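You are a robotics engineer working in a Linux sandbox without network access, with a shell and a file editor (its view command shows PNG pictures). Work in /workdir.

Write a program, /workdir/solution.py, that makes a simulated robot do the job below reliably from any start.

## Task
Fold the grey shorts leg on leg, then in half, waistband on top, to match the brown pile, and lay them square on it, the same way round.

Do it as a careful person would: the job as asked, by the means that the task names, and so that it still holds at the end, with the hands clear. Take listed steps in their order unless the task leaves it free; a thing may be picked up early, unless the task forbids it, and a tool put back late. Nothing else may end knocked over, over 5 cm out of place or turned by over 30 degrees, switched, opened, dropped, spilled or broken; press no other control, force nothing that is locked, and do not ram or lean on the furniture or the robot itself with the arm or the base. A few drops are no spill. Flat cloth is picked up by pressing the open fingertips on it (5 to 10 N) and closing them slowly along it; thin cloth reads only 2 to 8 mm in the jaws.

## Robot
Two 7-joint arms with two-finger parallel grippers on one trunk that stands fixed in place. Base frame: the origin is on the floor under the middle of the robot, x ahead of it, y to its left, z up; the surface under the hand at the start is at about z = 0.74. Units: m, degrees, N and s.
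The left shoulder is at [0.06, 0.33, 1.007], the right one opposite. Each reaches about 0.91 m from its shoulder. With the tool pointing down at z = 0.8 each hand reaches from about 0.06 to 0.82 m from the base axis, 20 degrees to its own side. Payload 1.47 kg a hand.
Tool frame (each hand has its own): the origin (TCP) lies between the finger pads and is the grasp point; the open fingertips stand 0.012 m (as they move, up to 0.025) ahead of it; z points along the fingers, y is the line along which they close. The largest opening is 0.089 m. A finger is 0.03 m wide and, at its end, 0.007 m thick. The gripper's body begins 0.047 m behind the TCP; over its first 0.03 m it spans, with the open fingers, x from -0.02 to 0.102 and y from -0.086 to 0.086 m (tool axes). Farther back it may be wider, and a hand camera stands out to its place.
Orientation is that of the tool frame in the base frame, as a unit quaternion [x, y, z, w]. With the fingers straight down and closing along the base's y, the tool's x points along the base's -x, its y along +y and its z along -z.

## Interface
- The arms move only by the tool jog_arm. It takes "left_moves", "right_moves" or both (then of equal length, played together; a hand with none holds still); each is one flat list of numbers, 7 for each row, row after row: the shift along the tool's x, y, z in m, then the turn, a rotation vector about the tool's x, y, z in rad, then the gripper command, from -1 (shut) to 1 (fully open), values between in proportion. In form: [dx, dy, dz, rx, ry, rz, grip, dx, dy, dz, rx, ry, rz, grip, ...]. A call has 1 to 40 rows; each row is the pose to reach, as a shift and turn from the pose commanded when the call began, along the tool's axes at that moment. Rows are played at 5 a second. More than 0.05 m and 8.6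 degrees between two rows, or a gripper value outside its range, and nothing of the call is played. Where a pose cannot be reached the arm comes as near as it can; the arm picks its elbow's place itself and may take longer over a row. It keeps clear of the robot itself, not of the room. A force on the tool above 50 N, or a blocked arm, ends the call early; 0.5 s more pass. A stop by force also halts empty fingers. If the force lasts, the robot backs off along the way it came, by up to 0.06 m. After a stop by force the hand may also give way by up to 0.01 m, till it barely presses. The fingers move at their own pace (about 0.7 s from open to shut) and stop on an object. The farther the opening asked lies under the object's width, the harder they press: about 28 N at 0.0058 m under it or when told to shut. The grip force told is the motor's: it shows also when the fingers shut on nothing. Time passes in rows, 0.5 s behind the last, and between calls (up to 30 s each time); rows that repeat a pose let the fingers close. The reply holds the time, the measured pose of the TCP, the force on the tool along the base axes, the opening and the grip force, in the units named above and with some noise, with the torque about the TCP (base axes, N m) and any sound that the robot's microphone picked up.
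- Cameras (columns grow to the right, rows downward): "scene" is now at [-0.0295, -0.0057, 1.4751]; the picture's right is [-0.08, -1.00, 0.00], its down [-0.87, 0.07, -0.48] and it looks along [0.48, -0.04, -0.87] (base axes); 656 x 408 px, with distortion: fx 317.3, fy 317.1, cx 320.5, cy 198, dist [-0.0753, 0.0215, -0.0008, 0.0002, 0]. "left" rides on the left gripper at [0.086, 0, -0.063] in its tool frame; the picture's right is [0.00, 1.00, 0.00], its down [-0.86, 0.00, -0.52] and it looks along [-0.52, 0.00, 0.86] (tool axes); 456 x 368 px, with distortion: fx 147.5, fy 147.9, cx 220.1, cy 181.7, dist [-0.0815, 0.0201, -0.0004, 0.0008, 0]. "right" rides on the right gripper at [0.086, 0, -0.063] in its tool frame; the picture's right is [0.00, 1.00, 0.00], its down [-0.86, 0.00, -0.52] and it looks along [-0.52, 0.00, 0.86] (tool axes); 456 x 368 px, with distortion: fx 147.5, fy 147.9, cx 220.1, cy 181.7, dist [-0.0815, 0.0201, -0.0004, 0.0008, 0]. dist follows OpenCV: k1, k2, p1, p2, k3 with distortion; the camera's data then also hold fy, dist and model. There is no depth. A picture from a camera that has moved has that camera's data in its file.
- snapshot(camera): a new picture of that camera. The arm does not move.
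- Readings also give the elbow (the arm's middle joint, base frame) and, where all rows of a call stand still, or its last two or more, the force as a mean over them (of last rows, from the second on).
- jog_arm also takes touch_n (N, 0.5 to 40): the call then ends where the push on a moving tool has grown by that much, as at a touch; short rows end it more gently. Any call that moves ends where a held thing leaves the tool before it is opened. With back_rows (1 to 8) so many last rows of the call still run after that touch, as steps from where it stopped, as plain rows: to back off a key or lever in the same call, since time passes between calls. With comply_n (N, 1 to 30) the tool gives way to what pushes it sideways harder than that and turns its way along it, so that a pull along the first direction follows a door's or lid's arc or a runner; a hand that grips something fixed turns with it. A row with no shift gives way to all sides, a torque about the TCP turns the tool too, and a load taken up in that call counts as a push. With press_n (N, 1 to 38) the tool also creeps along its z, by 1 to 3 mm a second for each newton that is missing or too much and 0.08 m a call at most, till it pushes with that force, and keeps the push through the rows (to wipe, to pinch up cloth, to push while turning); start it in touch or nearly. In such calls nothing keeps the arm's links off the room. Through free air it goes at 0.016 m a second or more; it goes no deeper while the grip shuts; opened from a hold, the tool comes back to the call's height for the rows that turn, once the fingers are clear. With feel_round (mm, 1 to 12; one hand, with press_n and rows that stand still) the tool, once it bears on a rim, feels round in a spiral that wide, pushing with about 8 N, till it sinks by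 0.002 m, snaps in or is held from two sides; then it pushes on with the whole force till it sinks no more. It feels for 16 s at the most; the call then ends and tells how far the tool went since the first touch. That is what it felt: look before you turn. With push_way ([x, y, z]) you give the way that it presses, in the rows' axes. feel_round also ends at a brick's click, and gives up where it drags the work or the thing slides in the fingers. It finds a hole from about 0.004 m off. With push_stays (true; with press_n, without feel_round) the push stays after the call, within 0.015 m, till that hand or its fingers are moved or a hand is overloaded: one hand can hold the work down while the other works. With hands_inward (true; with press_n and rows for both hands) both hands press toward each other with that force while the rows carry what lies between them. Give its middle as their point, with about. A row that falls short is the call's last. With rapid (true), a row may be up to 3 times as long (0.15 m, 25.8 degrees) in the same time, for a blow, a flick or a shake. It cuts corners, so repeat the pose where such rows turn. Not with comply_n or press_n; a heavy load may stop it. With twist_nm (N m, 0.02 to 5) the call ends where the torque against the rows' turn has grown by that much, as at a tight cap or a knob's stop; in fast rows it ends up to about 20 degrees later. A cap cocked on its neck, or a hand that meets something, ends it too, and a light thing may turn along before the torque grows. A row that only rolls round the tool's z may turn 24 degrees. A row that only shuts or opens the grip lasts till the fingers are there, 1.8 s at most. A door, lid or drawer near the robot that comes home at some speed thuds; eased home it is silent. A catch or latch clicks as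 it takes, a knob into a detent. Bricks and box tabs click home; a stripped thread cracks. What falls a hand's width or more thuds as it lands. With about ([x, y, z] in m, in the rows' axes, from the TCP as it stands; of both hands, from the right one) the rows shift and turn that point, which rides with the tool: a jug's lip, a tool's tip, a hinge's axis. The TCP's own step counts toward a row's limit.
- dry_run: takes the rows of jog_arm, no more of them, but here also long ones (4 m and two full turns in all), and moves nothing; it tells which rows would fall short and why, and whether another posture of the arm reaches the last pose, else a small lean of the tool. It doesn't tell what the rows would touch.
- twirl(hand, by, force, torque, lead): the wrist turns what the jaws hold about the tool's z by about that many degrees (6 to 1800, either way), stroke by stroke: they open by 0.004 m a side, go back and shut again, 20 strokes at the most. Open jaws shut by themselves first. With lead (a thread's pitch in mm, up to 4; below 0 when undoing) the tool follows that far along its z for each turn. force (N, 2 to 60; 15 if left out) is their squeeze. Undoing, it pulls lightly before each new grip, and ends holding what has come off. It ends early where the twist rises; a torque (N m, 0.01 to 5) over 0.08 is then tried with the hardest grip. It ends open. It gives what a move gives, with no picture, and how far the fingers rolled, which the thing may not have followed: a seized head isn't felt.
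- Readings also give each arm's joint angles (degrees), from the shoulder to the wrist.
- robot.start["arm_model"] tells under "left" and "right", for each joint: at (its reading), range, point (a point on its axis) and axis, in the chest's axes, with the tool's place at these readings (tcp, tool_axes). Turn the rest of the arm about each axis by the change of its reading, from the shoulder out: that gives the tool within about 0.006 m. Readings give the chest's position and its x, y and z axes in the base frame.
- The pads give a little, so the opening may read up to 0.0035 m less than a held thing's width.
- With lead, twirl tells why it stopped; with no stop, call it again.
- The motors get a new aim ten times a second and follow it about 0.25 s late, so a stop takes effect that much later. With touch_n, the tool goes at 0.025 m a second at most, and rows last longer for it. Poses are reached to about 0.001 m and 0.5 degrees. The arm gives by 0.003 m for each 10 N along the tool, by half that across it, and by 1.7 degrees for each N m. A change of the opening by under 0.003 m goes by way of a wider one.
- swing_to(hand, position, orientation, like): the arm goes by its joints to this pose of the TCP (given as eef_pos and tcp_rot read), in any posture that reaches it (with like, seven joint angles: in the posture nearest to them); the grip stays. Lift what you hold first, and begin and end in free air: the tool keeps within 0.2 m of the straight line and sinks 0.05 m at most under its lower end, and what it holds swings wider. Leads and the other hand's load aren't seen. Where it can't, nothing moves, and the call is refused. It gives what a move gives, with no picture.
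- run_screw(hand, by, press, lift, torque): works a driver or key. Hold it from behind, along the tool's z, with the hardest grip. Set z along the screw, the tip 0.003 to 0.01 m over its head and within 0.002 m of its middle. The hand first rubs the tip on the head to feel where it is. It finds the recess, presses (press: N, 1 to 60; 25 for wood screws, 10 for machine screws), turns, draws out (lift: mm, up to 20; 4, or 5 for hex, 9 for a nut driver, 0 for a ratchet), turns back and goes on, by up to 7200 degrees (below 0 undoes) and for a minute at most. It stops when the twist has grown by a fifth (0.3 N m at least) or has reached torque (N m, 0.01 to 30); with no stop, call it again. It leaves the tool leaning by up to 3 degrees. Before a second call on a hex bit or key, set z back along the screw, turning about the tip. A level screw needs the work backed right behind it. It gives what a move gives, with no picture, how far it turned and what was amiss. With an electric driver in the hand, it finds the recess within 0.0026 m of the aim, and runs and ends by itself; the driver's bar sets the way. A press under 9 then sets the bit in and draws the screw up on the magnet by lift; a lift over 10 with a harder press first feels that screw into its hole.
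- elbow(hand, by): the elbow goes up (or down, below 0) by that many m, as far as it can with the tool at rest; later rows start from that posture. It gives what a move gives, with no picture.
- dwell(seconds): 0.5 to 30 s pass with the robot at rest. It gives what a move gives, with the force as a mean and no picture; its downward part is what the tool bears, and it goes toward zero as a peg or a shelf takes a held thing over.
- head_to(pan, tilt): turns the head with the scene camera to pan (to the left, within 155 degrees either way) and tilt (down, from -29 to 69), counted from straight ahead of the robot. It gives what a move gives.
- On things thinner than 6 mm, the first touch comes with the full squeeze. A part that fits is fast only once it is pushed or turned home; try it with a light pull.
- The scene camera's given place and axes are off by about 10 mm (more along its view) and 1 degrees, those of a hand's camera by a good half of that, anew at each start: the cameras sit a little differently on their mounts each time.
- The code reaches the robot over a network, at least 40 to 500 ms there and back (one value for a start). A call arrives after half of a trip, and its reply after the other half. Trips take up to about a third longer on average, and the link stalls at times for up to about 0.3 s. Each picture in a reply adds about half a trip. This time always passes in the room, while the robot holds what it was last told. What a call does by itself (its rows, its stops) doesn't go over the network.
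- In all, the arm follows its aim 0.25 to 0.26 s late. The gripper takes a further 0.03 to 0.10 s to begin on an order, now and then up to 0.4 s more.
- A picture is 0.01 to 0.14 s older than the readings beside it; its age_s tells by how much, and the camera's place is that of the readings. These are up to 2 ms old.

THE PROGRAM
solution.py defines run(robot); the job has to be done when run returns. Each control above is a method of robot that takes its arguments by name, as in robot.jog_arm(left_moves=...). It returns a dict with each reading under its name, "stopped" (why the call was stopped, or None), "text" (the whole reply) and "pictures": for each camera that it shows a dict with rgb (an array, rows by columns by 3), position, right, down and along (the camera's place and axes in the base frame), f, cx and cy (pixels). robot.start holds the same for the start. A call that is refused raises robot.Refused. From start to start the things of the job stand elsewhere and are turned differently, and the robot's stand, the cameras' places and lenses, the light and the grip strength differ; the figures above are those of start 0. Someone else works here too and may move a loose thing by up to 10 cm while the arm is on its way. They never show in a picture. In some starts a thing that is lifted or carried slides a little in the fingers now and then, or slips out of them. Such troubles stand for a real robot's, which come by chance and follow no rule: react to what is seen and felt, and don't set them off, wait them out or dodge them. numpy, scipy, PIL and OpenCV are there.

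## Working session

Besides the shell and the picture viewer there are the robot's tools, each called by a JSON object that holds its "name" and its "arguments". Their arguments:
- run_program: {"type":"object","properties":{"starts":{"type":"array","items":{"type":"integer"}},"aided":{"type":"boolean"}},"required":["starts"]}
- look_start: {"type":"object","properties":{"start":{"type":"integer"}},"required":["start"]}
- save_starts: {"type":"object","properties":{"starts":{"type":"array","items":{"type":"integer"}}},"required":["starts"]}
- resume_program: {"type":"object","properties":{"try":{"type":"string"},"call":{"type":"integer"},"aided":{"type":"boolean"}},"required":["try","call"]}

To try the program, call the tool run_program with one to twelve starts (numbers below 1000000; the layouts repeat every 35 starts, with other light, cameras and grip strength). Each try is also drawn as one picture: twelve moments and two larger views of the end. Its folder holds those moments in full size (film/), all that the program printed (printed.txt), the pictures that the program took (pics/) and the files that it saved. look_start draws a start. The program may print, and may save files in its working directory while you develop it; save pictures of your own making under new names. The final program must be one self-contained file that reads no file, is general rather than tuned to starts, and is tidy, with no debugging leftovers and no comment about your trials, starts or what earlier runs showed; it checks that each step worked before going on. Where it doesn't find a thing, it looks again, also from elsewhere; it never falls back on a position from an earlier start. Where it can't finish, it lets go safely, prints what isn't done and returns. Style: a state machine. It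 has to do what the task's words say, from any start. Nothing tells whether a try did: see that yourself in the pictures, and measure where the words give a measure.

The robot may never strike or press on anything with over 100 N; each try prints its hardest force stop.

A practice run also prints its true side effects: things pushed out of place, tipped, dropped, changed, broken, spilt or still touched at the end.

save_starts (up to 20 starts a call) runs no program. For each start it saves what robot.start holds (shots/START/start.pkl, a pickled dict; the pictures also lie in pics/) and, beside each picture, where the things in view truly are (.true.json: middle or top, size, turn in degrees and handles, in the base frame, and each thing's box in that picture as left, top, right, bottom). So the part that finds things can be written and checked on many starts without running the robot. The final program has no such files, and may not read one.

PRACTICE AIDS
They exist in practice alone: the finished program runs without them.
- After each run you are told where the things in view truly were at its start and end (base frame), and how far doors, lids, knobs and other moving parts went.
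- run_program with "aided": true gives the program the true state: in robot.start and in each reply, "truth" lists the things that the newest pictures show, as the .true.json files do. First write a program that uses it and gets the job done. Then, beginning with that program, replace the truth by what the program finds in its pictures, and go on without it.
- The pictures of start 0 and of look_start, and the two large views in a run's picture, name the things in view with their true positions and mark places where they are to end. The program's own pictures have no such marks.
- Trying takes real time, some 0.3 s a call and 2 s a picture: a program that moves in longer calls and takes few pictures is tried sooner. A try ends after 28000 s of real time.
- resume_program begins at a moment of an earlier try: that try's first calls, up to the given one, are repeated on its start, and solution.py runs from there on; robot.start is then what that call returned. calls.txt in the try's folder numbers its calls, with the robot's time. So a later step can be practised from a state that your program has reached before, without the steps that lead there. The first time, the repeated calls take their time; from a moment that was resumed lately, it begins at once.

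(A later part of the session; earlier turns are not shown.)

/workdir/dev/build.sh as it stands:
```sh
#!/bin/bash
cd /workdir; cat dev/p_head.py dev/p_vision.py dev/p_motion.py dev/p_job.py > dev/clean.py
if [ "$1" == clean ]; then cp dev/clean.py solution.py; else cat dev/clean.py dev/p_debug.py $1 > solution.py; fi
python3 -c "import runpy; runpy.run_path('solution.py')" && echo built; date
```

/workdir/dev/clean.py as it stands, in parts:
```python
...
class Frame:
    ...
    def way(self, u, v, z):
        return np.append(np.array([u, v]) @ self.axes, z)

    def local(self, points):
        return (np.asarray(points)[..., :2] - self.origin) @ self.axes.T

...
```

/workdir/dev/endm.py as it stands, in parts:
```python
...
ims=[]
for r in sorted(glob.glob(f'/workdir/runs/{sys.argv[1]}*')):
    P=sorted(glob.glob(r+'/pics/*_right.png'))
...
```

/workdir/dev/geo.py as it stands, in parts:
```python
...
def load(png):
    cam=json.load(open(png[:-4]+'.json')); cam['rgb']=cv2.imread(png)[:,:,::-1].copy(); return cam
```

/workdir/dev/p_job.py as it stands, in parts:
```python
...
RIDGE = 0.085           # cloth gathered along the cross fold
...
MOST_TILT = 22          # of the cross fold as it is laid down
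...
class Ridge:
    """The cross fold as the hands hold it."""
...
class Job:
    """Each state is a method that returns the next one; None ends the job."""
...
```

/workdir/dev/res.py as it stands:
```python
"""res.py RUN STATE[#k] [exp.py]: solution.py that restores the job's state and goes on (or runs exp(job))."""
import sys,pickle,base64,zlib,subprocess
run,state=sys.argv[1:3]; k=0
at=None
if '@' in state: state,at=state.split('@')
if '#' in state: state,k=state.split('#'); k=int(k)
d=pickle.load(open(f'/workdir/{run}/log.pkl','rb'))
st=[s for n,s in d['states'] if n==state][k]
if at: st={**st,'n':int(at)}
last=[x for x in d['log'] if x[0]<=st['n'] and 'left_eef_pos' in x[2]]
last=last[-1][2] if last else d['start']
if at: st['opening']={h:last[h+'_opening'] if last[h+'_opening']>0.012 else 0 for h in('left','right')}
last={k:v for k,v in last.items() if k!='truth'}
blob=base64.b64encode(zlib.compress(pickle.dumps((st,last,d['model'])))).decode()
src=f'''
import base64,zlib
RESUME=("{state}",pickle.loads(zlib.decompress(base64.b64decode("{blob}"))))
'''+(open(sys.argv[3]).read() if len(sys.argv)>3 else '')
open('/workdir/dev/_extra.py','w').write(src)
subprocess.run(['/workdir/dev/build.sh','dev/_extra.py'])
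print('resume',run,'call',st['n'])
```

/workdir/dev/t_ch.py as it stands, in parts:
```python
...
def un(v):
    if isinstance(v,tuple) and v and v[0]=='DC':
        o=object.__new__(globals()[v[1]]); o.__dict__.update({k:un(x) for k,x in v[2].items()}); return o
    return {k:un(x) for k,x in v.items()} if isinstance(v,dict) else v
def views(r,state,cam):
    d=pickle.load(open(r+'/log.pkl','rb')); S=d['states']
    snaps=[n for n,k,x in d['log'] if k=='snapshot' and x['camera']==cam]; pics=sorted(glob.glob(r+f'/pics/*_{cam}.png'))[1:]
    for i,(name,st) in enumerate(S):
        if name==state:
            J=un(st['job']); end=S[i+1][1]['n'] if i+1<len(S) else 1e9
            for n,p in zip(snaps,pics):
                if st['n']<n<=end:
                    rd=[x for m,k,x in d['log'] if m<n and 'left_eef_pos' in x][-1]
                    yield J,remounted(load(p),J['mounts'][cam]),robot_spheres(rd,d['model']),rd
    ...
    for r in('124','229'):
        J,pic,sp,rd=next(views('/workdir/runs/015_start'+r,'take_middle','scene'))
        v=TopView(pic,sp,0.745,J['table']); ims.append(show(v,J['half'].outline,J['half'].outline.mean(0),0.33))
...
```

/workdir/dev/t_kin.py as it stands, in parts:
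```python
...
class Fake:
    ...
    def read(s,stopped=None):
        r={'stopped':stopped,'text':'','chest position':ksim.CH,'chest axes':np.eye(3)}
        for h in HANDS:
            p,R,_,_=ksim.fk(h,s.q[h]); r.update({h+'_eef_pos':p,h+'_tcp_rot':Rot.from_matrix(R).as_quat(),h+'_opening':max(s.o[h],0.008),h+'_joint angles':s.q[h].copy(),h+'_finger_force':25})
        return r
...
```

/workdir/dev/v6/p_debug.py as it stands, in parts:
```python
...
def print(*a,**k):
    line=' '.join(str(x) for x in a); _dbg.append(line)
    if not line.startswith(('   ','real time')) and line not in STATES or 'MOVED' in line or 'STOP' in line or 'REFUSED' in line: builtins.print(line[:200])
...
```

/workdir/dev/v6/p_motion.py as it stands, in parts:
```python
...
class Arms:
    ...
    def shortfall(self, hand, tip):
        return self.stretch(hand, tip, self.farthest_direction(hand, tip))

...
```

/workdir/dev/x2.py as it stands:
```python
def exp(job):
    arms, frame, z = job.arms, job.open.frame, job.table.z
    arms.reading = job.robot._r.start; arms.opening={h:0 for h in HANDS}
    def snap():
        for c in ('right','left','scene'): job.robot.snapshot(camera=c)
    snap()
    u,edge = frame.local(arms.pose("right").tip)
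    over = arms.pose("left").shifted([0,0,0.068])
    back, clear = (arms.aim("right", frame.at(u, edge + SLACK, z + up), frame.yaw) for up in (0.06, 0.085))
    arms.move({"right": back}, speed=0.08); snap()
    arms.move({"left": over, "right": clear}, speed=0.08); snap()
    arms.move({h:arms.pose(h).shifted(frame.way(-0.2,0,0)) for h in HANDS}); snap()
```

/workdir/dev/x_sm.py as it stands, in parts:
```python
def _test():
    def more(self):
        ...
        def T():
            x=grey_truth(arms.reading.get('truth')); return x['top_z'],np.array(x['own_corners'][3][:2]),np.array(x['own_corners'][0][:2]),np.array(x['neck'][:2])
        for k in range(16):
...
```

View /workdir/out/s.png

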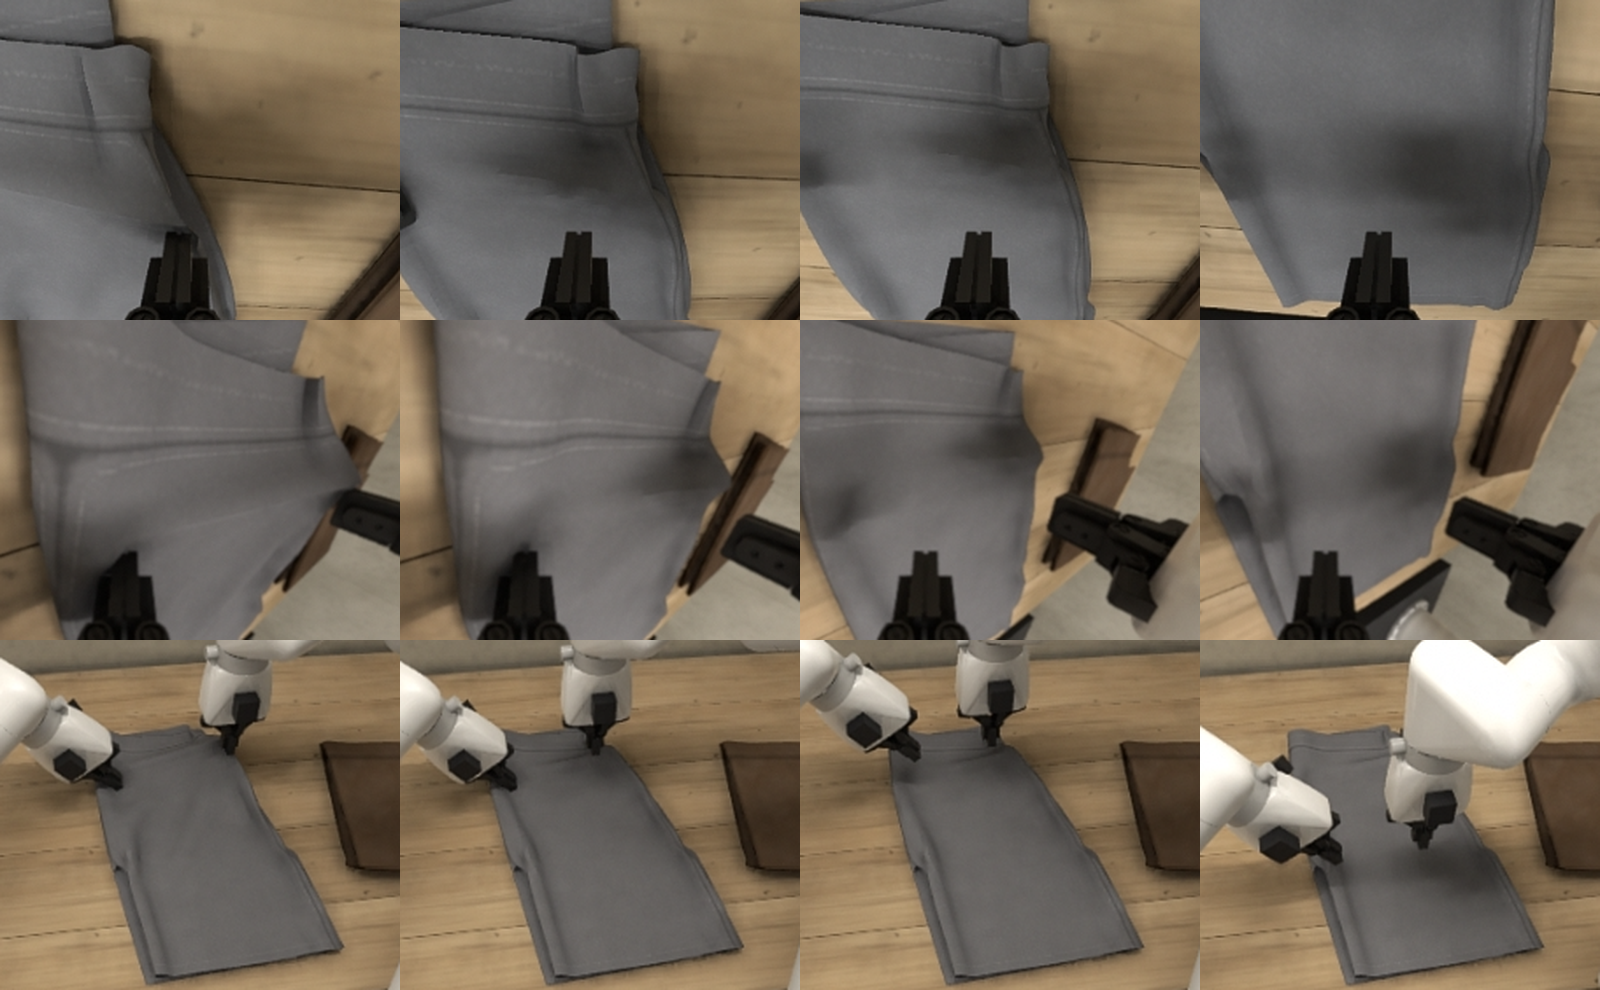

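```bash
cd /workdir && python3 dev/res.py runs/019_start159 smooth@39 dev/x2.py
```

```text
built
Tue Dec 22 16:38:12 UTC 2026
resume runs/019_start159 call 39
```

{"name": "resume_program", "arguments": {"try": "runs/019_start159", "call": 39, "aided": true}}

```text
start 159: the program crashed; ended at 101 s after 13 calls; force stops 0; side effects: none; picture: runs/034_start159/film.png
truly, at the start (base frame, m): grey work shorts middle [0.503, -0.08, 0.743], its own corners (two of the hem, then the upper outer ends) [[0.244, 0.22, 0.746], [0.288, -0.413, 0.746], [0.758, -0.261, 0.747], [0.73, 0.131, 0.751]], the middle of its top edge [0.744, -0.063, 0.742], 100% lying open; folded brown shorts middle [0.444, -0.607, 0.764], turned -99.0 degrees; folded brown shorts middle [0.45, -0.602, 0.748], turned -102.0 degrees
truly, at the end (base frame, m): grey work shorts middle [0.512, -0.225, 0.746], its own corners (two of the hem, then the upper outer ends) [[0.291, -0.399, 0.754], [0.289, -0.414, 0.742], [0.757, -0.258, 0.744], [0.744, -0.262, 0.762]], the middle of its top edge [0.743, -0.082, 0.762], 50% lying open; folded brown shorts middle [0.444, -0.607, 0.764], turned -99.0 degrees; folded brown shorts middle [0.45, -0.602, 0.748], turned -102.0 degrees
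Traceback (most recent call last):
  File "solution.py", line 1053, in run
    if exp: exp(job)
            ~~~^^^^^
  File "solution.py", line 1073, in exp
    arms.move({h:arms.pose(h).shifted(frame.way(-0.2,0,0)) for h in HANDS}); snap()
    ~~~~~~~~~^^^^^^^^^^^^^^^^^^^^^^^^^^^^^^^^^^^^^^^^^^^^^^^^^^^^^^^^^^^^^^
  File "solution.py", line 581, in move
    self.play({h: [(way[i].toward(way[i + 1], place - i), self.opening[h] if opening is None or h in self.holding else opening)
    ~~~~~~~~~^^^^^^^^^^^^^^^^^^^^^^^^^^^^^^^^^^^^^^^^^^^^^^^^^^^^^^^^^^^^^^^^^^^^^^^^^^^^^^^^^^^^^^^^^^^^^^^^^^^^^^^^^^^^^^^^^^
  File "solution.py", line 569, in play
    raise Trouble("an arm fell short of its way")
<run_path>.Trouble: an arm fell short of its way
```

```bash
cd /workdir && grep -v snapshot runs/034_start159/debug.txt | cut -c1-220; python3 dev/res.py runs/018_start10 smooth@49 dev/x2.py
```

```text
       THING folded brown shorts [0.444, -0.607, 0.764] -99.0
       THING folded brown shorts [0.45, -0.602, 0.748] -102.0
       truth [0.512, -0.226, 0.748] own [[0.289, -0.393, 0.762], [0.289, -0.414, 0.742], [0.757, -0.258, 0.744], [0.744, -0.262, 0.761]] neck [0.742, -0.084, 0.764] top 0.799 open 0.5
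   [43] jog_arm t=92.0 R [ 0.402 -0.329  0.827] o=0.3/16 F=[0. 2. 0.] 
       truth [0.512, -0.225, 0.746] own [[0.291, -0.397, 0.758], [0.289, -0.414, 0.742], [0.757, -0.258, 0.744], [0.744, -0.261, 0.762]] neck [0.743, -0.082, 0.762] top 0.771 open 0.5
   [47] jog_arm t=95.1 L [ 0.39  -0.187  0.84 ] o=0.2/15 F=[-1.  1.  0.] | R [ 0.401 -0.324  0.85 ] o=0.3/17 F=[ 0.  0. -0.] 
       truth [0.512, -0.225, 0.746] own [[0.291, -0.399, 0.754], [0.289, -0.414, 0.742], [0.757, -0.258, 0.744], [0.744, -0.262, 0.762]] neck [0.743, -0.082, 0.762] top 0.77 open 0.5
   [51] jog_arm t=99.5 L [ 0.212 -0.198  0.839] o=0.2/15 F=[-0.  0.  1.] | R [ 0.24  -0.337  0.85 ] o=0.3/17 F=[1. 0. 0.]  right hand out of reach, approached as far as the arm can: row 5 (row 5: the arm would meet the r
   [52] jog_arm t=100.5 L [ 0.19  -0.201  0.84 ] o=0.2/15 F=[ 1.  0. -0.] | R [ 0.24  -0.337  0.85 ] o=0.3/16 F=[ 0. -0. -1.]  right hand out of reach, approached as far as the arm can: row 1 (row 1: the arm would meet t
real time 48.713573694229126
built
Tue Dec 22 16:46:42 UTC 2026
resume runs/018_start10 call 49
```

{"name": "resume_program", "arguments": {"try": "runs/018_start10", "call": 49, "aided": true}}

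```text
start 10: the program ran to its end; ended at 139 s after 15 calls; force stops 0; side effects: none; picture: runs/035_start10/film.png
truly, at the start (base frame, m): grey work shorts middle [0.503, 0.02, 0.743], its own corners (two of the hem, then the upper outer ends) [[0.244, 0.32, 0.746], [0.288, -0.313, 0.746], [0.758, -0.161, 0.747], [0.73, 0.231, 0.751]], the middle of its top edge [0.744, 0.037, 0.742], 100% lying open; folded brown shorts middle [0.473, -0.492, 0.764], turned -83.0 degrees; folded brown shorts middle [0.477, -0.486, 0.748], turned -86.0 degrees
truly, at the end (base frame, m): grey work shorts middle [0.515, -0.126, 0.745], its own corners (two of the hem, then the upper outer ends) [[0.295, -0.305, 0.758], [0.288, -0.313, 0.742], [0.758, -0.162, 0.742], [0.754, -0.165, 0.759]], the middle of its top edge [0.746, 0.023, 0.753], 51% lying open; folded brown shorts middle [0.477, -0.486, 0.748], turned -86.0 degrees; folded brown shorts middle [0.473, -0.492, 0.764], turned -83.0 degrees
```

```bash
cd /workdir && grep -v snapshot runs/035_start10/debug.txt | cut -c1-220; dev/build.sh
```

```text
       THING folded brown shorts [0.477, -0.486, 0.748] -86.0
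       THING folded brown shorts [0.473, -0.492, 0.764] -83.0
       truth [0.515, -0.127, 0.747] own [[0.295, -0.305, 0.758], [0.288, -0.313, 0.742], [0.758, -0.162, 0.744], [0.753, -0.171, 0.78]] neck [0.745, 0.007, 0.766] top 0.8 open 0.5
   [53] jog_arm t=129.2 R [ 0.729 -0.097  0.826] o=0.0/19 F=[-0.  0. -1.] 
       truth [0.515, -0.126, 0.745] own [[0.295, -0.305, 0.758], [0.288, -0.313, 0.742], [0.758, -0.162, 0.743], [0.753, -0.166, 0.76]] neck [0.746, 0.018, 0.757] top 0.765 open 0.51
   [57] jog_arm t=132.8 L [0.722 0.034 0.835] o=0.0/17 F=[0. 0. 1.] | R [ 0.728 -0.094  0.849] o=0.0/19 F=[-0. -1.  0.] 
       truth [0.515, -0.126, 0.745] own [[0.295, -0.305, 0.758], [0.288, -0.313, 0.742], [0.758, -0.162, 0.742], [0.754, -0.165, 0.759]] neck [0.746, 0.023, 0.753] top 0.765 open 0.51
   [61] jog_arm t=137.3 L [0.522 0.021 0.833] o=0.0/18 F=[ 0. -0. -0.] | R [ 0.528 -0.108  0.851] o=0.0/19 F=[-0. -1.  0.] 
       truth [0.515, -0.126, 0.745] own [[0.295, -0.305, 0.758], [0.288, -0.313, 0.742], [0.758, -0.162, 0.742], [0.754, -0.165, 0.759]] neck [0.746, 0.023, 0.753] top 0.765 open 0.51
real time 47.26996207237244
built
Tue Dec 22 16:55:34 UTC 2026
```

{"name": "run_program", "arguments": {"starts": [385,390,159,387,397,403,404,409,410,412,413,414], "aided": true}}

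```text
start 385: the program ran to its end; ended at 204 s after 86 calls; force stops 0; side effects: none; picture: runs/036_start385/film.png
truly, at the start (base frame, m): grey work shorts middle [0.503, 0.02, 0.743], its own corners (two of the hem, then the upper outer ends) [[0.244, 0.32, 0.746], [0.288, -0.313, 0.746], [0.758, -0.161, 0.747], [0.73, 0.231, 0.751]], the middle of its top edge [0.744, 0.037, 0.742], 100% lying open
truly, at the end (base frame, m): grey work shorts middle [0.406, -0.499, 0.783], its own corners (two of the hem, then the upper outer ends) [[0.49, -0.627, 0.773], [0.531, -0.64, 0.762], [0.566, -0.522, 0.775], [0.555, -0.515, 0.796]], the middle of its top edge [0.518, -0.33, 0.78], 31% lying open; folded brown shorts middle [0.417, -0.513, 0.764], turned -75.0 degrees; folded brown shorts middle [0.421, -0.506, 0.748], turned -78.0 degrees
  0.274 x 0.302 m on a pile of 0.272 x 0.303 m, 3 mm along, -3 mm across, turned by 0 degrees
Done.

start 390: the program ran to its end; ended at 191 s after 86 calls; force stops 0; side effects: none; picture: runs/036_start390/film.png
truly, at the start (base frame, m): grey work shorts middle [0.503, 0.02, 0.743], its own corners (two of the hem, then the upper outer ends) [[0.244, 0.32, 0.746], [0.288, -0.313, 0.746], [0.758, -0.161, 0.747], [0.73, 0.231, 0.751]], the middle of its top edge [0.744, 0.037, 0.742], 100% lying open; folded brown shorts middle [0.522, -0.528, 0.764], turned -95.0 degrees; folded brown shorts middle [0.528, -0.523, 0.748], turned -97.0 degrees
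truly, at the end (base frame, m): grey work shorts middle [0.51, -0.505, 0.781], its own corners (two of the hem, then the upper outer ends) [[0.559, -0.666, 0.774], [0.587, -0.667, 0.786], [0.662, -0.569, 0.776], [0.647, -0.573, 0.796]], the middle of its top edge [0.671, -0.387, 0.791], 31% lying open; folded brown shorts middle [0.522, -0.528, 0.764], turned -95.0 degrees; folded brown shorts middle [0.528, -0.523, 0.748], turned -97.0 degrees
  0.279 x 0.301 m on a pile of 0.274 x 0.304 m, -2 mm along, 6 mm across, turned by 1 degrees
Done.

start 159: the program ran to its end; ended at 203 s after 84 calls; force stops 0; side effects: none; picture: runs/036_start159/film.png
truly, at the start (base frame, m): grey work shorts middle [0.503, -0.08, 0.743], its own corners (two of the hem, then the upper outer ends) [[0.244, 0.22, 0.746], [0.288, -0.413, 0.746], [0.758, -0.261, 0.747], [0.73, 0.131, 0.751]], the middle of its top edge [0.744, -0.063, 0.742], 100% lying open; folded brown shorts middle [0.444, -0.607, 0.764], turned -99.0 degrees; folded brown shorts middle [0.45, -0.602, 0.748], turned -102.0 degrees
truly, at the end (base frame, m): grey work shorts middle [0.439, -0.582, 0.782], its own corners (two of the hem, then the upper outer ends) [[0.471, -0.751, 0.781], [0.5, -0.747, 0.782], [0.591, -0.657, 0.772], [0.571, -0.66, 0.79]], the middle of its top edge [0.61, -0.483, 0.8], 31% lying open; blue wash basket middle [0.76, 0.43, 0.78], turned -90.0 degrees
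  0.290 x 0.297 m on a pile of 0.273 x 0.303 m, 3 mm along, 5 mm across, turned by 1 degrees
Done.

start 387: the program ran to its end; ended at 198 s after 86 calls; force stops 0; side effects: none; picture: runs/036_start387/film.png
truly, at the start (base frame, m): grey work shorts middle [0.553, 0.07, 0.743], its own corners (two of the hem, then the upper outer ends) [[0.293, 0.37, 0.746], [0.338, -0.263, 0.746], [0.808, -0.111, 0.747], [0.78, 0.281, 0.751]], the middle of its top edge [0.794, 0.087, 0.742], 100% lying open
truly, at the end (base frame, m): grey work shorts middle [0.572, -0.455, 0.781], its own corners (two of the hem, then the upper outer ends) [[0.644, -0.62, 0.776], [0.669, -0.607, 0.772], [0.731, -0.498, 0.774], [0.713, -0.508, 0.791]], the middle of its top edge [0.713, -0.32, 0.794], 31% lying open; folded brown shorts middle [0.589, -0.476, 0.764], turned -88.0 degrees; folded brown shorts middle [0.594, -0.47, 0.748], turned -91.0 degrees
  0.285 x 0.301 m on a pile of 0.275 x 0.304 m, -6 mm along, 4 mm across, turned by 2 degrees
Done.

start 397: the program ran to its end; ended at 210 s after 86 calls; force stops 0; side effects: none; picture: runs/036_start397/film.png
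truly, at the start (base frame, m): grey work shorts middle [0.503, 0.02, 0.743], its own corners (two of the hem, then the upper outer ends) [[0.244, 0.32, 0.746], [0.288, -0.313, 0.746], [0.758, -0.161, 0.747], [0.73, 0.231, 0.751]], the middle of its top edge [0.744, 0.037, 0.742], 100% lying open
truly, at the end (base frame, m): grey work shorts middle [0.449, -0.514, 0.782], its own corners (two of the hem, then the upper outer ends) [[0.531, -0.648, 0.773], [0.57, -0.653, 0.777], [0.617, -0.517, 0.775], [0.602, -0.533, 0.792]], the middle of its top edge [0.56, -0.349, 0.794], 31% lying open; folded brown shorts middle [0.466, -0.531, 0.764], turned -76.0 degrees; folded brown shorts middle [0.47, -0.524, 0.748], turned -79.0 degrees
  0.284 x 0.302 m on a pile of 0.273 x 0.302 m, 1 mm along, 4 mm across, turned by 2 degrees
Done.

start 403: the program ran to its end; ended at 214 s after 88 calls; force stops 0; side effects: none; picture: runs/036_start403/film.png
truly, at the start (base frame, m): grey work shorts middle [0.503, -0.03, 0.743], its own corners (two of the hem, then the upper outer ends) [[0.244, 0.27, 0.746], [0.288, -0.363, 0.746], [0.758, -0.211, 0.747], [0.73, 0.181, 0.751]], the middle of its top edge [0.744, -0.013, 0.742], 100% lying open; blue wash basket middle [0.76, 0.48, 0.78], turned -90.0 degrees
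truly, at the end (base frame, m): grey work shorts middle [0.476, -0.572, 0.781], its own corners (two of the hem, then the upper outer ends) [[0.581, -0.716, 0.779], [0.588, -0.71, 0.793], [0.642, -0.562, 0.774], [0.632, -0.578, 0.793]], the middle of its top edge [0.584, -0.406, 0.794], 32% lying open
  0.286 x 0.309 m on a pile of 0.273 x 0.304 m, 1 mm along, 1 mm across, turned by 3 degrees
Done.

start 404: the program ran to its end; ended at 203 s after 86 calls; force stops 0; side effects: none; picture: runs/036_start404/film.png
truly, at the start (base frame, m): grey work shorts middle [0.503, -0.08, 0.743], its own corners (two of the hem, then the upper outer ends) [[0.244, 0.22, 0.746], [0.288, -0.413, 0.746], [0.758, -0.261, 0.747], [0.73, 0.131, 0.751]], the middle of its top edge [0.744, -0.063, 0.742], 100% lying open; folded brown shorts middle [0.444, -0.607, 0.764], turned -99.0 degrees; folded brown shorts middle [0.451, -0.602, 0.748], turned -102.0 degrees
truly, at the end (base frame, m): grey work shorts middle [0.435, -0.588, 0.781], its own corners (two of the hem, then the upper outer ends) [[0.48, -0.756, 0.773], [0.506, -0.756, 0.782], [0.575, -0.672, 0.777], [0.563, -0.669, 0.792]], the middle of its top edge [0.602, -0.483, 0.789], 31% lying open; blue wash basket middle [0.76, 0.43, 0.78], turned -90.0 degrees
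  0.278 x 0.289 m on a pile of 0.274 x 0.304 m, -3 mm along, -1 mm across, turned by 1 degrees
Done.

start 409: the program ran to its end; ended at 210 s after 86 calls; force stops 0; side effects: none; picture: runs/036_start409/film.png
truly, at the start (base frame, m): grey work shorts middle [0.553, 0.07, 0.743], its own corners (two of the hem, then the upper outer ends) [[0.293, 0.37, 0.746], [0.338, -0.263, 0.746], [0.808, -0.111, 0.747], [0.78, 0.281, 0.751]], the middle of its top edge [0.794, 0.087, 0.742], 100% lying open; folded brown shorts middle [0.515, -0.463, 0.764], turned -102.0 degrees; folded brown shorts middle [0.522, -0.458, 0.748], turned -105.0 degrees; blue wash basket middle [0.81, 0.58, 0.78], turned -90.0 degrees
truly, at the end (base frame, m): grey work shorts middle [0.508, -0.442, 0.782], its own corners (two of the hem, then the upper outer ends) [[0.506, -0.584, 0.773], [0.554, -0.611, 0.773], [0.656, -0.523, 0.773], [0.632, -0.527, 0.791]], the middle of its top edge [0.679, -0.345, 0.797], 31% lying open; folded brown shorts middle [0.515, -0.463, 0.764], turned -102.0 degrees; folded brown shorts middle [0.522, -0.458, 0.748], turned -105.0 degrees
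  0.290 x 0.298 m on a pile of 0.273 x 0.303 m, 1 mm along, 3 mm across, turned by 1 degrees
Done.

start 410: the program ran to its end; ended at 192 s after 86 calls; force stops 0; side effects: none; picture: runs/036_start410/film.png
truly, at the start (base frame, m): grey work shorts middle [0.503, 0.02, 0.743], its own corners (two of the hem, then the upper outer ends) [[0.244, 0.32, 0.746], [0.288, -0.313, 0.746], [0.758, -0.161, 0.747], [0.73, 0.231, 0.751]], the middle of its top edge [0.744, 0.037, 0.742], 100% lying open; folded brown shorts middle [0.472, -0.528, 0.764], turned -107.0 degrees; folded brown shorts middle [0.479, -0.524, 0.748], turned -110.0 degrees
truly, at the end (base frame, m): grey work shorts middle [0.47, -0.51, 0.782], its own corners (two of the hem, then the upper outer ends) [[0.48, -0.651, 0.773], [0.496, -0.698, 0.766], [0.604, -0.61, 0.774], [0.588, -0.595, 0.795]], the middle of its top edge [0.653, -0.419, 0.782], 32% lying open; folded brown shorts middle [0.472, -0.528, 0.764], turned -107.0 degrees; folded brown shorts middle [0.479, -0.524, 0.748], turned -110.0 degrees
  0.284 x 0.306 m on a pile of 0.273 x 0.303 m, 3 mm along, -2 mm across, turned by 1 degrees
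Done.

start 412: the program ran to its end; ended at 197 s after 86 calls; force stops 0; side effects: none; picture: runs/036_start412/film.png
truly, at the start (base frame, m): grey work shorts middle [0.503, 0.02, 0.743], its own corners (two of the hem, then the upper outer ends) [[0.244, 0.32, 0.746], [0.288, -0.313, 0.746], [0.758, -0.161, 0.747], [0.73, 0.231, 0.751]], the middle of its top edge [0.744, 0.037, 0.742], 100% lying open; folded brown shorts middle [0.473, -0.527, 0.764], turned -107.0 degrees; folded brown shorts middle [0.48, -0.522, 0.748], turned -109.0 degrees
truly, at the end (base frame, m): grey work shorts middle [0.472, -0.506, 0.782], its own corners (two of the hem, then the upper outer ends) [[0.475, -0.668, 0.774], [0.502, -0.688, 0.765], [0.61, -0.608, 0.771], [0.59, -0.597, 0.79]], the middle of its top edge [0.659, -0.422, 0.788], 32% lying open; folded brown shorts middle [0.473, -0.527, 0.764], turned -107.0 degrees; folded brown shorts middle [0.48, -0.522, 0.748], turned -109.0 degrees
  0.288 x 0.299 m on a pile of 0.273 x 0.303 m, 5 mm along, 2 mm across, turned by 0 degrees
Done.

start 413: the program ran to its end; ended at 194 s after 86 calls; force stops 0; side effects: none; picture: runs/036_start413/film.png
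truly, at the start (base frame, m): grey work shorts middle [0.503, 0.12, 0.743], its own corners (two of the hem, then the upper outer ends) [[0.243, 0.42, 0.746], [0.288, -0.213, 0.746], [0.758, -0.061, 0.747], [0.73, 0.331, 0.751]], the middle of its top edge [0.744, 0.137, 0.742], 100% lying open; folded brown shorts middle [0.467, -0.395, 0.764], turned -84.0 degrees; folded brown shorts middle [0.472, -0.388, 0.748], turned -86.0 degrees
truly, at the end (base frame, m): grey work shorts middle [0.462, -0.376, 0.781], its own corners (two of the hem, then the upper outer ends) [[0.498, -0.52, 0.775], [0.564, -0.515, 0.771], [0.62, -0.409, 0.77], [0.602, -0.433, 0.789]], the middle of its top edge [0.599, -0.244, 0.789], 31% lying open; folded brown shorts middle [0.467, -0.395, 0.764], turned -84.0 degrees; folded brown shorts middle [0.472, -0.388, 0.748], turned -86.0 degrees
  0.279 x 0.297 m on a pile of 0.272 x 0.301 m, 7 mm along, 2 mm across, turned by 1 degrees
Done.

start 414: the program ran to its end; ended at 189 s after 84 calls; force stops 0; side effects: none; picture: runs/036_start414/film.png
truly, at the start (base frame, m): grey work shorts middle [0.503, 0.02, 0.743], its own corners (two of the hem, then the upper outer ends) [[0.244, 0.32, 0.746], [0.288, -0.313, 0.746], [0.758, -0.161, 0.747], [0.73, 0.231, 0.751]], the middle of its top edge [0.744, 0.037, 0.742], 100% lying open; folded brown shorts middle [0.5, -0.505, 0.764], turned -97.0 degrees; folded brown shorts middle [0.507, -0.5, 0.748], turned -100.0 degrees
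truly, at the end (base frame, m): grey work shorts middle [0.497, -0.483, 0.782], its own corners (two of the hem, then the upper outer ends) [[0.544, -0.659, 0.771], [0.549, -0.665, 0.788], [0.643, -0.544, 0.774], [0.628, -0.559, 0.792]], the middle of its top edge [0.657, -0.369, 0.784], 31% lying open; folded brown shorts middle [0.5, -0.505, 0.764], turned -97.0 degrees; folded brown shorts middle [0.507, -0.5, 0.748], turned -100.0 degrees
  0.275 x 0.313 m on a pile of 0.272 x 0.302 m, 3 mm along, 1 mm across, turned by 0 degrees
Done.
```

```bash
cd /workdir/dev && cat > hem2.py <<'EOF'
"""hem2.py PREFIX: true corners after every call of the second fold (mm), in the half's, the ridge's or the pile's frame."""
from t_ch import *
def g(t):
    if not t: return None
    for x in (t['things'] if isinstance(t,dict) else t):
        if 'grey' in x['name']: return x
for r in sorted(glob.glob(f'/workdir/runs/{sys.argv[1]}*'),key=lambda r:int(r.split('start')[-1])):
    d=pickle.load(open(r+'/log.pkl','rb')); S=d['states']; names=[n for n,_ in S]
    if 'lay' not in names: continue
    J=un(S[-1][1]['job']); print(r.split('/')[-1],'pile',np.round(J['pile'].frame.origin,3),round(J['pile'].frame.yaw),'span',round(J['span'],3))
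    marks=[('take_middle',0,'half'),('lift',0,'half'),('carry',0,'half'),('lay',0,'pile'),('lay',1,'pile'),('inspect',0,'pile')]
    for name,k,fr in marks:
        n0=S[names.index(name)][1]['n']+k
        x=[x for n,kk,x in d['log'] if n<=n0 and g(x.get('truth'))][-1]; t=g(x['truth'])
        c=np.array(t['own_corners']+[t['neck']]); L=np.c_[J[fr].frame.local(c),c[:,2]-0.74]*1000
        print('  ',f'{name}+{k}'.ljust(14),' '.join('(%4d %4d %3d)'%tuple(p) for p in L),' gaps %3d %3d'%(np.linalg.norm(L[0,:2]-L[1,:2]),np.linalg.norm(L[2,:2]-L[3,:2])))
EOF
python3 hem2.py 036
```

```text
036_start159 pile [ 0.444 -0.602] -11 span 0.212
   take_middle+0  (-482 -285  18) (-487 -289   1) (  -3 -190   4) ( -13 -186  18) (   1    0  11)  gaps   6  10
   lift+0         (-450 -285  19) (-454 -289   2) ( -33 -189   5) ( -44 -186  20) ( -34    2  17)  gaps   5  11
   carry+0        (-286 -285 130) (-261 -285 118) (-250 -183  51) (-222 -188  77) (-216  -11  64)  gaps  25  28
   lay+0          ( 201  -70 225) ( 228  -63 211) ( 206    4 115) ( 229   25 143) ( 196  173  81)  gaps  27  31
   lay+1          (  53 -140  42) (  81 -130  44) ( 154  -26  32) ( 134  -33  51) ( 140  146  62)  gaps  29  20
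   inspect+0      (  53 -141  41) (  81 -131  42) ( 154  -26  32) ( 134  -33  50) ( 140  147  60)  gaps  29  20
036_start385 pile [ 0.417 -0.51 ] 13 span 0.215
   take_middle+0  (-489 -278  15) (-488 -302   2) (  -5 -197   4) ( -12 -187  22) (   0    2   4)  gaps  23  12
   lift+0         (-455 -282  16) (-456 -303   2) ( -33 -195   4) ( -41 -185  23) ( -34    3   5)  gaps  21  12
   carry+0        (-324 -280 123) (-278 -306 107) (-264 -203  60) (-229 -186  78) (-218  -22  65)  gaps  53  38
   lay+0          (  86 -124 135) ( 149 -153 117) ( 170  -43  72) ( 194  -30  91) ( 219  128  92)  gaps  69  26
   lay+1          (  44 -131  33) (  80 -153  23) ( 141  -47  36) ( 131  -38  57) ( 141  149  42)  gaps  42  13
   inspect+0      (  43 -131  33) (  80 -153  22) ( 141  -46  35) ( 132  -37  56) ( 139  151  40)  gaps  43  13
036_start387 pile [ 0.588 -0.472] 1 span 0.208
   take_middle+0  (-485 -289  20) (-483 -296   2) (  -1 -189   4) ( -15 -189  20) (   2   -2  14)  gaps   7  14
   lift+0         (-450 -288  21) (-450 -294   2) ( -30 -190   4) ( -46 -190  22) ( -33   -4  21)  gaps   6  16
   carry+0        (-321 -292 136) (-294 -288 121) (-270 -194  55) (-226 -197  81) (-224  -21  64)  gaps  26  44
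   lay+0          ( 181 -117 201) ( 208 -114 189) ( 197  -26 105) ( 237   -8 135) ( 221  145  90)  gaps  27  43
   lay+1          (  53 -148  37) (  79 -136  33) ( 148  -37  33) ( 130  -45  52) ( 142  139  55)  gaps  28  19
   inspect+0      (  53 -148  36) (  78 -135  32) ( 142  -27  34) ( 124  -37  51) ( 126  150  54)  gaps  28  20
036_start390 pile [ 0.523 -0.525] -6 span 0.214
   take_middle+0  (-485 -293  18) (-487 -295   1) (  -5 -188   4) ( -15 -191  21) (  -1    0  14)  gaps   2  10
   lift+0         (-447 -292  18) (-448 -295   2) ( -36 -186   4) ( -46 -189  22) ( -36    0  17)  gaps   3  10
   carry+0        (-307 -289 129) (-274 -291 120) (-278 -191  59) (-235 -190  78) (-229  -20  67)  gaps  33  43
   lay+0          ( 151  -96 213) ( 223 -102 205) ( 200  -15 118) ( 242    6 143) ( 210  157  91)  gaps  72  47
   lay+1          (  50 -136  34) (  77 -134  48) ( 142  -31  36) ( 127  -36  57) ( 135  150  51)  gaps  27  16
   inspect+0      (  50 -136  34) (  78 -134  46) ( 142  -29  36) ( 128  -34  56) ( 132  152  51)  gaps  28  15
036_start397 pile [ 0.466 -0.525] 13 span 0.213
   take_middle+0  (-487 -292  21) (-487 -299   2) (  -4 -194   4) ( -16 -193  21) (   0   -3  14)  gaps   7  12
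   lift+0         (-452 -288  22) (-452 -297   2) ( -33 -193   4) ( -45 -193  23) ( -33   -4  17)  gaps   9  12
   carry+0        (-318 -289 132) (-268 -299 121) (-268 -188  49) (-217 -192  82) (-226  -18  62)  gaps  51  51
   lay+0          (  98 -136 144) ( 146 -152 133) ( 161  -29  64) ( 197  -40  93) ( 209  127  89)  gaps  50  37
   lay+1          (  36 -134  33) (  73 -147  37) ( 151  -28  35) ( 131  -39  57) ( 134  147  55)  gaps  39  22
   inspect+0      (  36 -134  33) (  73 -147  37) ( 149  -25  35) ( 131  -38  52) ( 131  150  54)  gaps  39  21
036_start403 pile [ 0.492 -0.586] 15 span 0.219
   take_middle+0  (-470 -311  17) (-473 -308   1) (   1 -177   3) ( -10 -188  19) (  -3   -9  19)  gaps   5  15
   lift+0         (-429 -313  17) (-433 -308   1) ( -29 -182   4) ( -41 -192  21) ( -35  -13  20)  gaps   6  16
   carry+0        (-273 -295 141) (-243 -298 138) (-266 -182  51) (-231 -193  72) (-225  -22  62)  gaps  30  37
   lay+0          ( 148 -140 178) ( 183 -149 174) ( 173  -16  76) ( 203  -18 101) ( 236  122  99)  gaps  35  30
   lay+1          (  53 -148  40) (  61 -144  55) ( 150  -15  34) ( 137  -30  54) ( 137  148  52)  gaps   9  20
   inspect+0      (  53 -148  39) (  61 -144  53) ( 150  -14  34) ( 137  -27  53) ( 134  150  54)  gaps   9  18
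036_start404 pile [ 0.446 -0.601] -10 span 0.212
   take_middle+0  (-485 -285  20) (-488 -296   2) (  -6 -193   4) ( -14 -189  21) (   0    0   7)  gaps  11   9
   lift+0         (-450 -286  19) (-454 -296   2) ( -34 -197   5) ( -44 -193  23) ( -33   -3  18)  gaps  10  10
   carry+0        (-305 -290 128) (-266 -296 110) (-253 -205  62) (-226 -201  79) (-231  -21  57)  gaps  40  27
   lay+0          ( 169  -85 230) ( 210  -93 218) ( 220  -10 138) ( 242   16 156) ( 181  152  72)  gaps  40  34
   lay+1          (  61 -146  33) (  86 -141  43) ( 142  -53  36) ( 130  -54  53) ( 146  134  50)  gaps  26  12
   inspect+0      (  61 -146  33) (  86 -141  42) ( 139  -46  37) ( 127  -45  52) ( 132  144  49)  gaps  26  12
036_start409 pile [ 0.518 -0.459] -13 span 0.21
   take_middle+0  (-490 -287  18) (-487 -292   2) (  -3 -190   4) ( -15 -187  19) (   0    1   9)  gaps   5  12
   lift+0         (-454 -286  18) (-453 -292   2) ( -34 -187   4) ( -47 -184  21) ( -38    4  12)  gaps   5  13
   carry+0        (-339 -275 137) (-262 -289 119) (-256 -188  46) (-223 -181  80) (-202  -21  67)  gaps  78  33
   lay+0          ( 120 -107 195) ( 187 -124 179) ( 197  -22  89) ( 230   -3 125) ( 229  152  96)  gaps  68  37
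   lay+1          (  17 -124  33) (  69 -139  33) ( 153  -36  31) ( 130  -45  53) ( 141  139  60)  gaps  54  25
   inspect+0      (  17 -124  33) (  69 -139  33) ( 149  -30  33) ( 126  -40  51) ( 130  147  57)  gaps  55  24
036_start410 pile [ 0.474 -0.523] -18 span 0.218
   take_middle+0  (-487 -277  13) (-485 -308   2) (  -3 -200   4) ( -16 -186  22) (   1   -1   4)  gaps  30  19
   lift+0         (-448 -290  15) (-446 -321   2) ( -30 -203   5) ( -47 -188  24) ( -30   -4   9)  gaps  30  22
   carry+0        (-311 -271 126) (-293 -308 120) (-247 -206  53) (-221 -188  79) (-220  -18  61)  gaps  41  31
   lay+0          ( 183  -69 212) ( 211  -97 216) ( 232  -12 128) ( 252   23 149) ( 181  167  73)  gaps  39  41
   lay+1          (  46 -119  34) (  76 -159  27) ( 151  -44  33) ( 132  -35  56) ( 142  151  44)  gaps  49  21
   inspect+0      (  46 -119  33) (  76 -159  26) ( 151  -41  34) ( 131  -32  55) ( 137  154  42)  gaps  49  21
036_start412 pile [ 0.476 -0.523] -18 span 0.21
   take_middle+0  (-483 -279  13) (-484 -310   3) (  -3 -196   4) ( -14 -181  18) (  -1    2   4)  gaps  31  18
   lift+0         (-448 -282  12) (-448 -313   3) ( -28 -194   5) ( -45 -182  21) ( -36    1  15)  gaps  31  21
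   carry+0        (-316 -289 143) (-288 -295 119) (-255 -205  51) (-223 -187  84) (-206  -27  67)  gaps  29  36
   lay+0          ( 171  -85 232) ( 214  -79 204) ( 225   -4 115) ( 247   35 144) ( 205  176  78)  gaps  42  45
   lay+1          (  42 -138  34) (  74 -149  26) ( 153  -40  32) ( 130  -34  51) ( 144  150  50)  gaps  33  23
   inspect+0      (  42 -138  34) (  74 -149  25) ( 153  -40  31) ( 130  -35  50) ( 143  151  48)  gaps  33  22
036_start413 pile [ 0.468 -0.389] 5 span 0.221
   take_middle+0  (-490 -296  23) (-483 -293   2) (  -2 -186   4) ( -17 -197  18) (  -1   -9  10)  gaps   8  18
   lift+0         (-459 -290  27) (-458 -288   2) ( -30 -185   4) ( -48 -197  20) ( -35  -11  15)  gaps   3  22
   carry+0        (-345 -269 127) (-258 -285 102) (-264 -187  49) (-216 -199  85) (-227  -23  62)  gaps  88  49
   lay+0          (  76 -119 138) ( 155 -134 114) ( 151  -35  60) ( 198  -47  94) ( 197  125  75)  gaps  80  48
   lay+1          (  18 -132  35) (  84 -134  32) ( 149  -32  30) ( 128  -54  52) ( 141  134  50)  gaps  66  30
   inspect+0      (  18 -132  35) (  84 -133  31) ( 149  -32  30) ( 129  -54  49) ( 142  133  49)  gaps  66  30
036_start414 pile [ 0.501 -0.501] -8 span 0.215
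   take_middle+0  (-483 -297  19) (-483 -300   2) (  -2 -185   3) ( -11 -194  19) (  -1   -3  10)  gaps   3  12
   lift+0         (-447 -301  20) (-447 -306   2) ( -32 -185   4) ( -43 -193  22) ( -35   -3  11)  gaps   4  13
   carry+0        (-301 -296 130) (-260 -305 125) (-263 -179  51) (-220 -191  77) (-223  -13  66)  gaps  41  44
   lay+0          ( 163 -132 192) ( 212 -129 186) ( 183  -17  90) ( 232   -6 123) ( 203  152  83)  gaps  49  50
   lay+1          (  65 -149  32) (  72 -155  48) ( 147  -21  34) ( 133  -37  57) ( 135  152  44)  gaps   8  21
   inspect+0      (  65 -149  31) (  71 -155  48) ( 146  -21  34) ( 133  -38  52) ( 134  153  44)  gaps   7  21
```

```bash
cd /workdir && cat > dev/x3.py <<'EOF'
LEAD=0.045
def draped(self, laid):
    frame, length = self.pile.frame, self.pile.length
    far, near, high = length / 2 + LEAD, (RIDGE - length) / 2 - 0.002, length - RIDGE / 2 + 0.01
    u = np.interp(laid, (0, 0.35, 0.85, 1), (far, far - 0.085, near + 0.037, near))
    hang = np.interp(laid, (0, 0.35, 0.85, 1), (high, high - 0.095, 0.035, 0.022))
    for step in np.arange(0, 2 * MOST_TILT + 60, 0.5):
        tilt, back = min(step, MOST_TILT), max(step - MOST_TILT, 0) * 0.002
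        sin, cos = np.sin(np.radians(tilt)), np.cos(np.radians(tilt))
        left = frame.at(u - hang * sin ** 2 - back, self.left_end + hang * sin * cos, self.pile_z + hang * cos)
        if self.arms.shortfall("left", left + frame.way(0, -0.008, 0)) <= 0:
            break
    return Ridge(left, frame.yaw + tilt, tilt, laid)
Job.draped=draped
EOF
python3 dev/res.py runs/036_start413 carry dev/x3.py
cd dev; python3 - <<'EOF'
from t_ch import *
exec(open('/workdir/dev/p_motion.py').read()); exec(open('/workdir/dev/p_job.py').read())
import types
seen=set()
for r in sorted(glob.glob('/workdir/runs/02[2-4]_*')):
    try: d=pickle.load(open(r+'/log.pkl','rb'))
    except Exception: continue
    S=d['states']
    if 'lay' not in [n for n,_ in S]: continue
    J=un(S[-1][1]['job']); job=object.__new__(Job); job.__dict__.update(J)
    job.arms=Arms(types.SimpleNamespace(start={**d['start'],'arm_model':d['model']}))
    out=[]
    for LEAD in (0.015,0.03,0.045):
        R=job.draped(0); F=J['pile'].frame; L=J['pile'].length
        hang=L-RIDGE/2+0.01
        out.append('tilt %4.1f eff %3d'%(R.tilt,1000*(F.local(R.left)[0]+hang*np.sin(np.radians(R.tilt))**2-L/2)))
    print(r[-3:],np.round(F.origin,2),round(F.yaw),' | '.join(out))
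EOF
```

```text
built
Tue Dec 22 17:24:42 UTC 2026
resume runs/036_start413 call 75
```

```bash
cd /workdir/dev; ls ../runs/022_start350; cat piles.py | head -20; cat > t_lead.py <<'EOF'
from t_ch import *
exec(open('/workdir/dev/p_motion.py').read()); exec(open('/workdir/dev/p_job.py').read())
import types
for r in sorted(glob.glob('/workdir/runs/036_*')+glob.glob('/workdir/runs/019_*')):
    d=pickle.load(open(r+'/log.pkl','rb'))
    S=d['states']
    if 'lay' not in [n for n,_ in S]: continue
    J=un(S[-1][1]['job']); job=object.__new__(Job); job.__dict__.update(J)
    job.arms=Arms(types.SimpleNamespace(start={**d['start'],'arm_model':d['model']}))
    out=[]
    for LEAD in (0.015,0.03,0.045):
        R=job.draped(0); F=J['pile'].frame; L=J['pile'].length
        hang=L-RIDGE/2+0.01
        out.append('tilt %4.1f eff %3d'%(R.tilt,1000*(F.local(R.left)[0]+hang*np.sin(np.radians(R.tilt))**2-L/2)))
    print(r[-3:],np.round(F.origin,2),round(F.yaw),' | '.join(out))
EOF
python3 t_lead.py
```

```text
calls.txt
film
film.png
pics
printed.txt
solution.py
import json,glob,numpy as np
for i in range(35):
    seen={}
    for f in glob.glob(f'/workdir/shots/{i}/pics/*.true.json'):
        for x in json.load(open(f))['things']:
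            if 'brown' in x['name']: seen[x['centre'][2]]=x
    if 0.764 in seen:
        x=seen[0.764]; a=np.radians(x['yaw']+90); c=np.array(x['centre'][:2]); u=np.array([np.cos(a),np.sin(a)]); v=np.array([-u[1],u[0]])
        fl=c+u*.139+v*.14; nl=c-u*.139+v*.14
        print(i,c,x['yaw']+90,'far-left',np.round(np.linalg.norm(fl-[.06,.33]),3),'near-left',np.round(np.linalg.norm(nl-[.06,.33]),3))
    else: print(i)
t10 [ 0.47 -0.49] 6 tilt  0.0 eff  15 | tilt  0.0 eff  30 | tilt  0.0 eff  45
124 [ 0.44 -0.6 ] -11 tilt 22.0 eff   5 | tilt 22.0 eff   5 | tilt 22.0 eff   5
t19 [ 0.45 -0.6 ] -10 tilt 22.0 eff  -1 | tilt 22.0 eff  -1 | tilt 22.0 eff  -1
t25 [ 0.47 -0.52] -19 tilt 21.5 eff  15 | tilt 22.0 eff  18 | tilt 22.0 eff  18
rt4 [ 0.5  -0.51] -6 tilt 11.5 eff  14 | tilt 14.0 eff  29 | tilt 17.0 eff  45
rt5 [ 0.52 -0.52] -6 tilt 16.0 eff  14 | tilt 18.5 eff  29 | tilt 21.5 eff  45
rt6 [ 0.53 -0.46] -2 tilt  1.0 eff  15 | tilt  4.0 eff  30 | tilt  7.5 eff  44
rt7 [ 0.43 -0.52] -13 tilt  8.0 eff  15 | tilt 11.0 eff  30 | tilt 14.0 eff  44
rt8 [ 0.51 -0.48] -2 tilt  1.5 eff  14 | tilt  5.0 eff  30 | tilt  8.0 eff  44
t89 [ 0.44 -0.6 ] -10 tilt 22.0 eff   3 | tilt 22.0 eff   4 | tilt 22.0 eff   4
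rt9 [ 0.42 -0.48] 13 tilt  0.0 eff  15 | tilt  0.0 eff  30 | tilt  0.0 eff  45
159 [ 0.44 -0.6 ] -11 tilt 22.0 eff   2 | tilt 22.0 eff   2 | tilt 22.0 eff   2
385 [ 0.42 -0.51] 13 tilt  0.0 eff  14 | tilt  0.0 eff  30 | tilt  0.0 eff  45
387 [ 0.59 -0.47] 1 tilt 13.5 eff  14 | tilt 16.0 eff  30 | tilt 18.5 eff  45
390 [ 0.52 -0.53] -6 tilt 17.0 eff  14 | tilt 20.0 eff  30 | tilt 22.0 eff  42
397 [ 0.47 -0.53] 13 tilt  0.0 eff  15 | tilt  0.0 eff  29 | tilt  0.0 eff  44
403 [ 0.49 -0.59] 15 tilt  5.0 eff  15 | tilt  6.0 eff  30 | tilt  7.5 eff  45
404 [ 0.45 -0.6 ] -10 tilt 22.0 eff   0 | tilt 22.0 eff   0 | tilt 22.0 eff   0
409 [ 0.52 -0.46] -13 tilt 11.0 eff  15 | tilt 14.5 eff  30 | tilt 18.0 eff  45
410 [ 0.47 -0.52] -18 tilt 20.5 eff  14 | tilt 22.0 eff  22 | tilt 22.0 eff  23
412 [ 0.48 -0.52] -18 tilt 21.0 eff  14 | tilt 22.0 eff  21 | tilt 22.0 eff  21
413 [ 0.47 -0.39] 5 tilt  0.0 eff  15 | tilt  0.0 eff  30 | tilt  0.0 eff  45
414 [ 0.5 -0.5] -8 tilt 11.0 eff  14 | tilt 14.0 eff  30 | tilt 17.0 eff  44
```

{"name": "resume_program", "arguments": {"try": "runs/036_start413", "call": 75, "aided": true}}

```text
start 413: the program ran to its end; ended at 197 s after 11 calls; force stops 0; side effects: none; picture: runs/037_start413/film.png
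truly, at the start (base frame, m): grey work shorts middle [0.503, 0.12, 0.743], its own corners (two of the hem, then the upper outer ends) [[0.243, 0.42, 0.746], [0.288, -0.213, 0.746], [0.758, -0.061, 0.747], [0.73, 0.331, 0.751]], the middle of its top edge [0.744, 0.137, 0.742], 100% lying open; folded brown shorts middle [0.467, -0.395, 0.764], turned -84.0 degrees; folded brown shorts middle [0.472, -0.388, 0.748], turned -86.0 degrees
truly, at the end (base frame, m): grey work shorts middle [0.464, -0.375, 0.781], its own corners (two of the hem, then the upper outer ends) [[0.553, -0.533, 0.765], [0.571, -0.516, 0.776], [0.62, -0.409, 0.772], [0.602, -0.431, 0.789]], the middle of its top edge [0.598, -0.242, 0.788], 31% lying open; folded brown shorts middle [0.467, -0.395, 0.764], turned -84.0 degrees; folded brown shorts middle [0.472, -0.388, 0.748], turned -86.0 degrees
  0.277 x 0.299 m on a pile of 0.272 x 0.301 m, 7 mm along, 2 mm across, turned by 1 degrees
Done.
```

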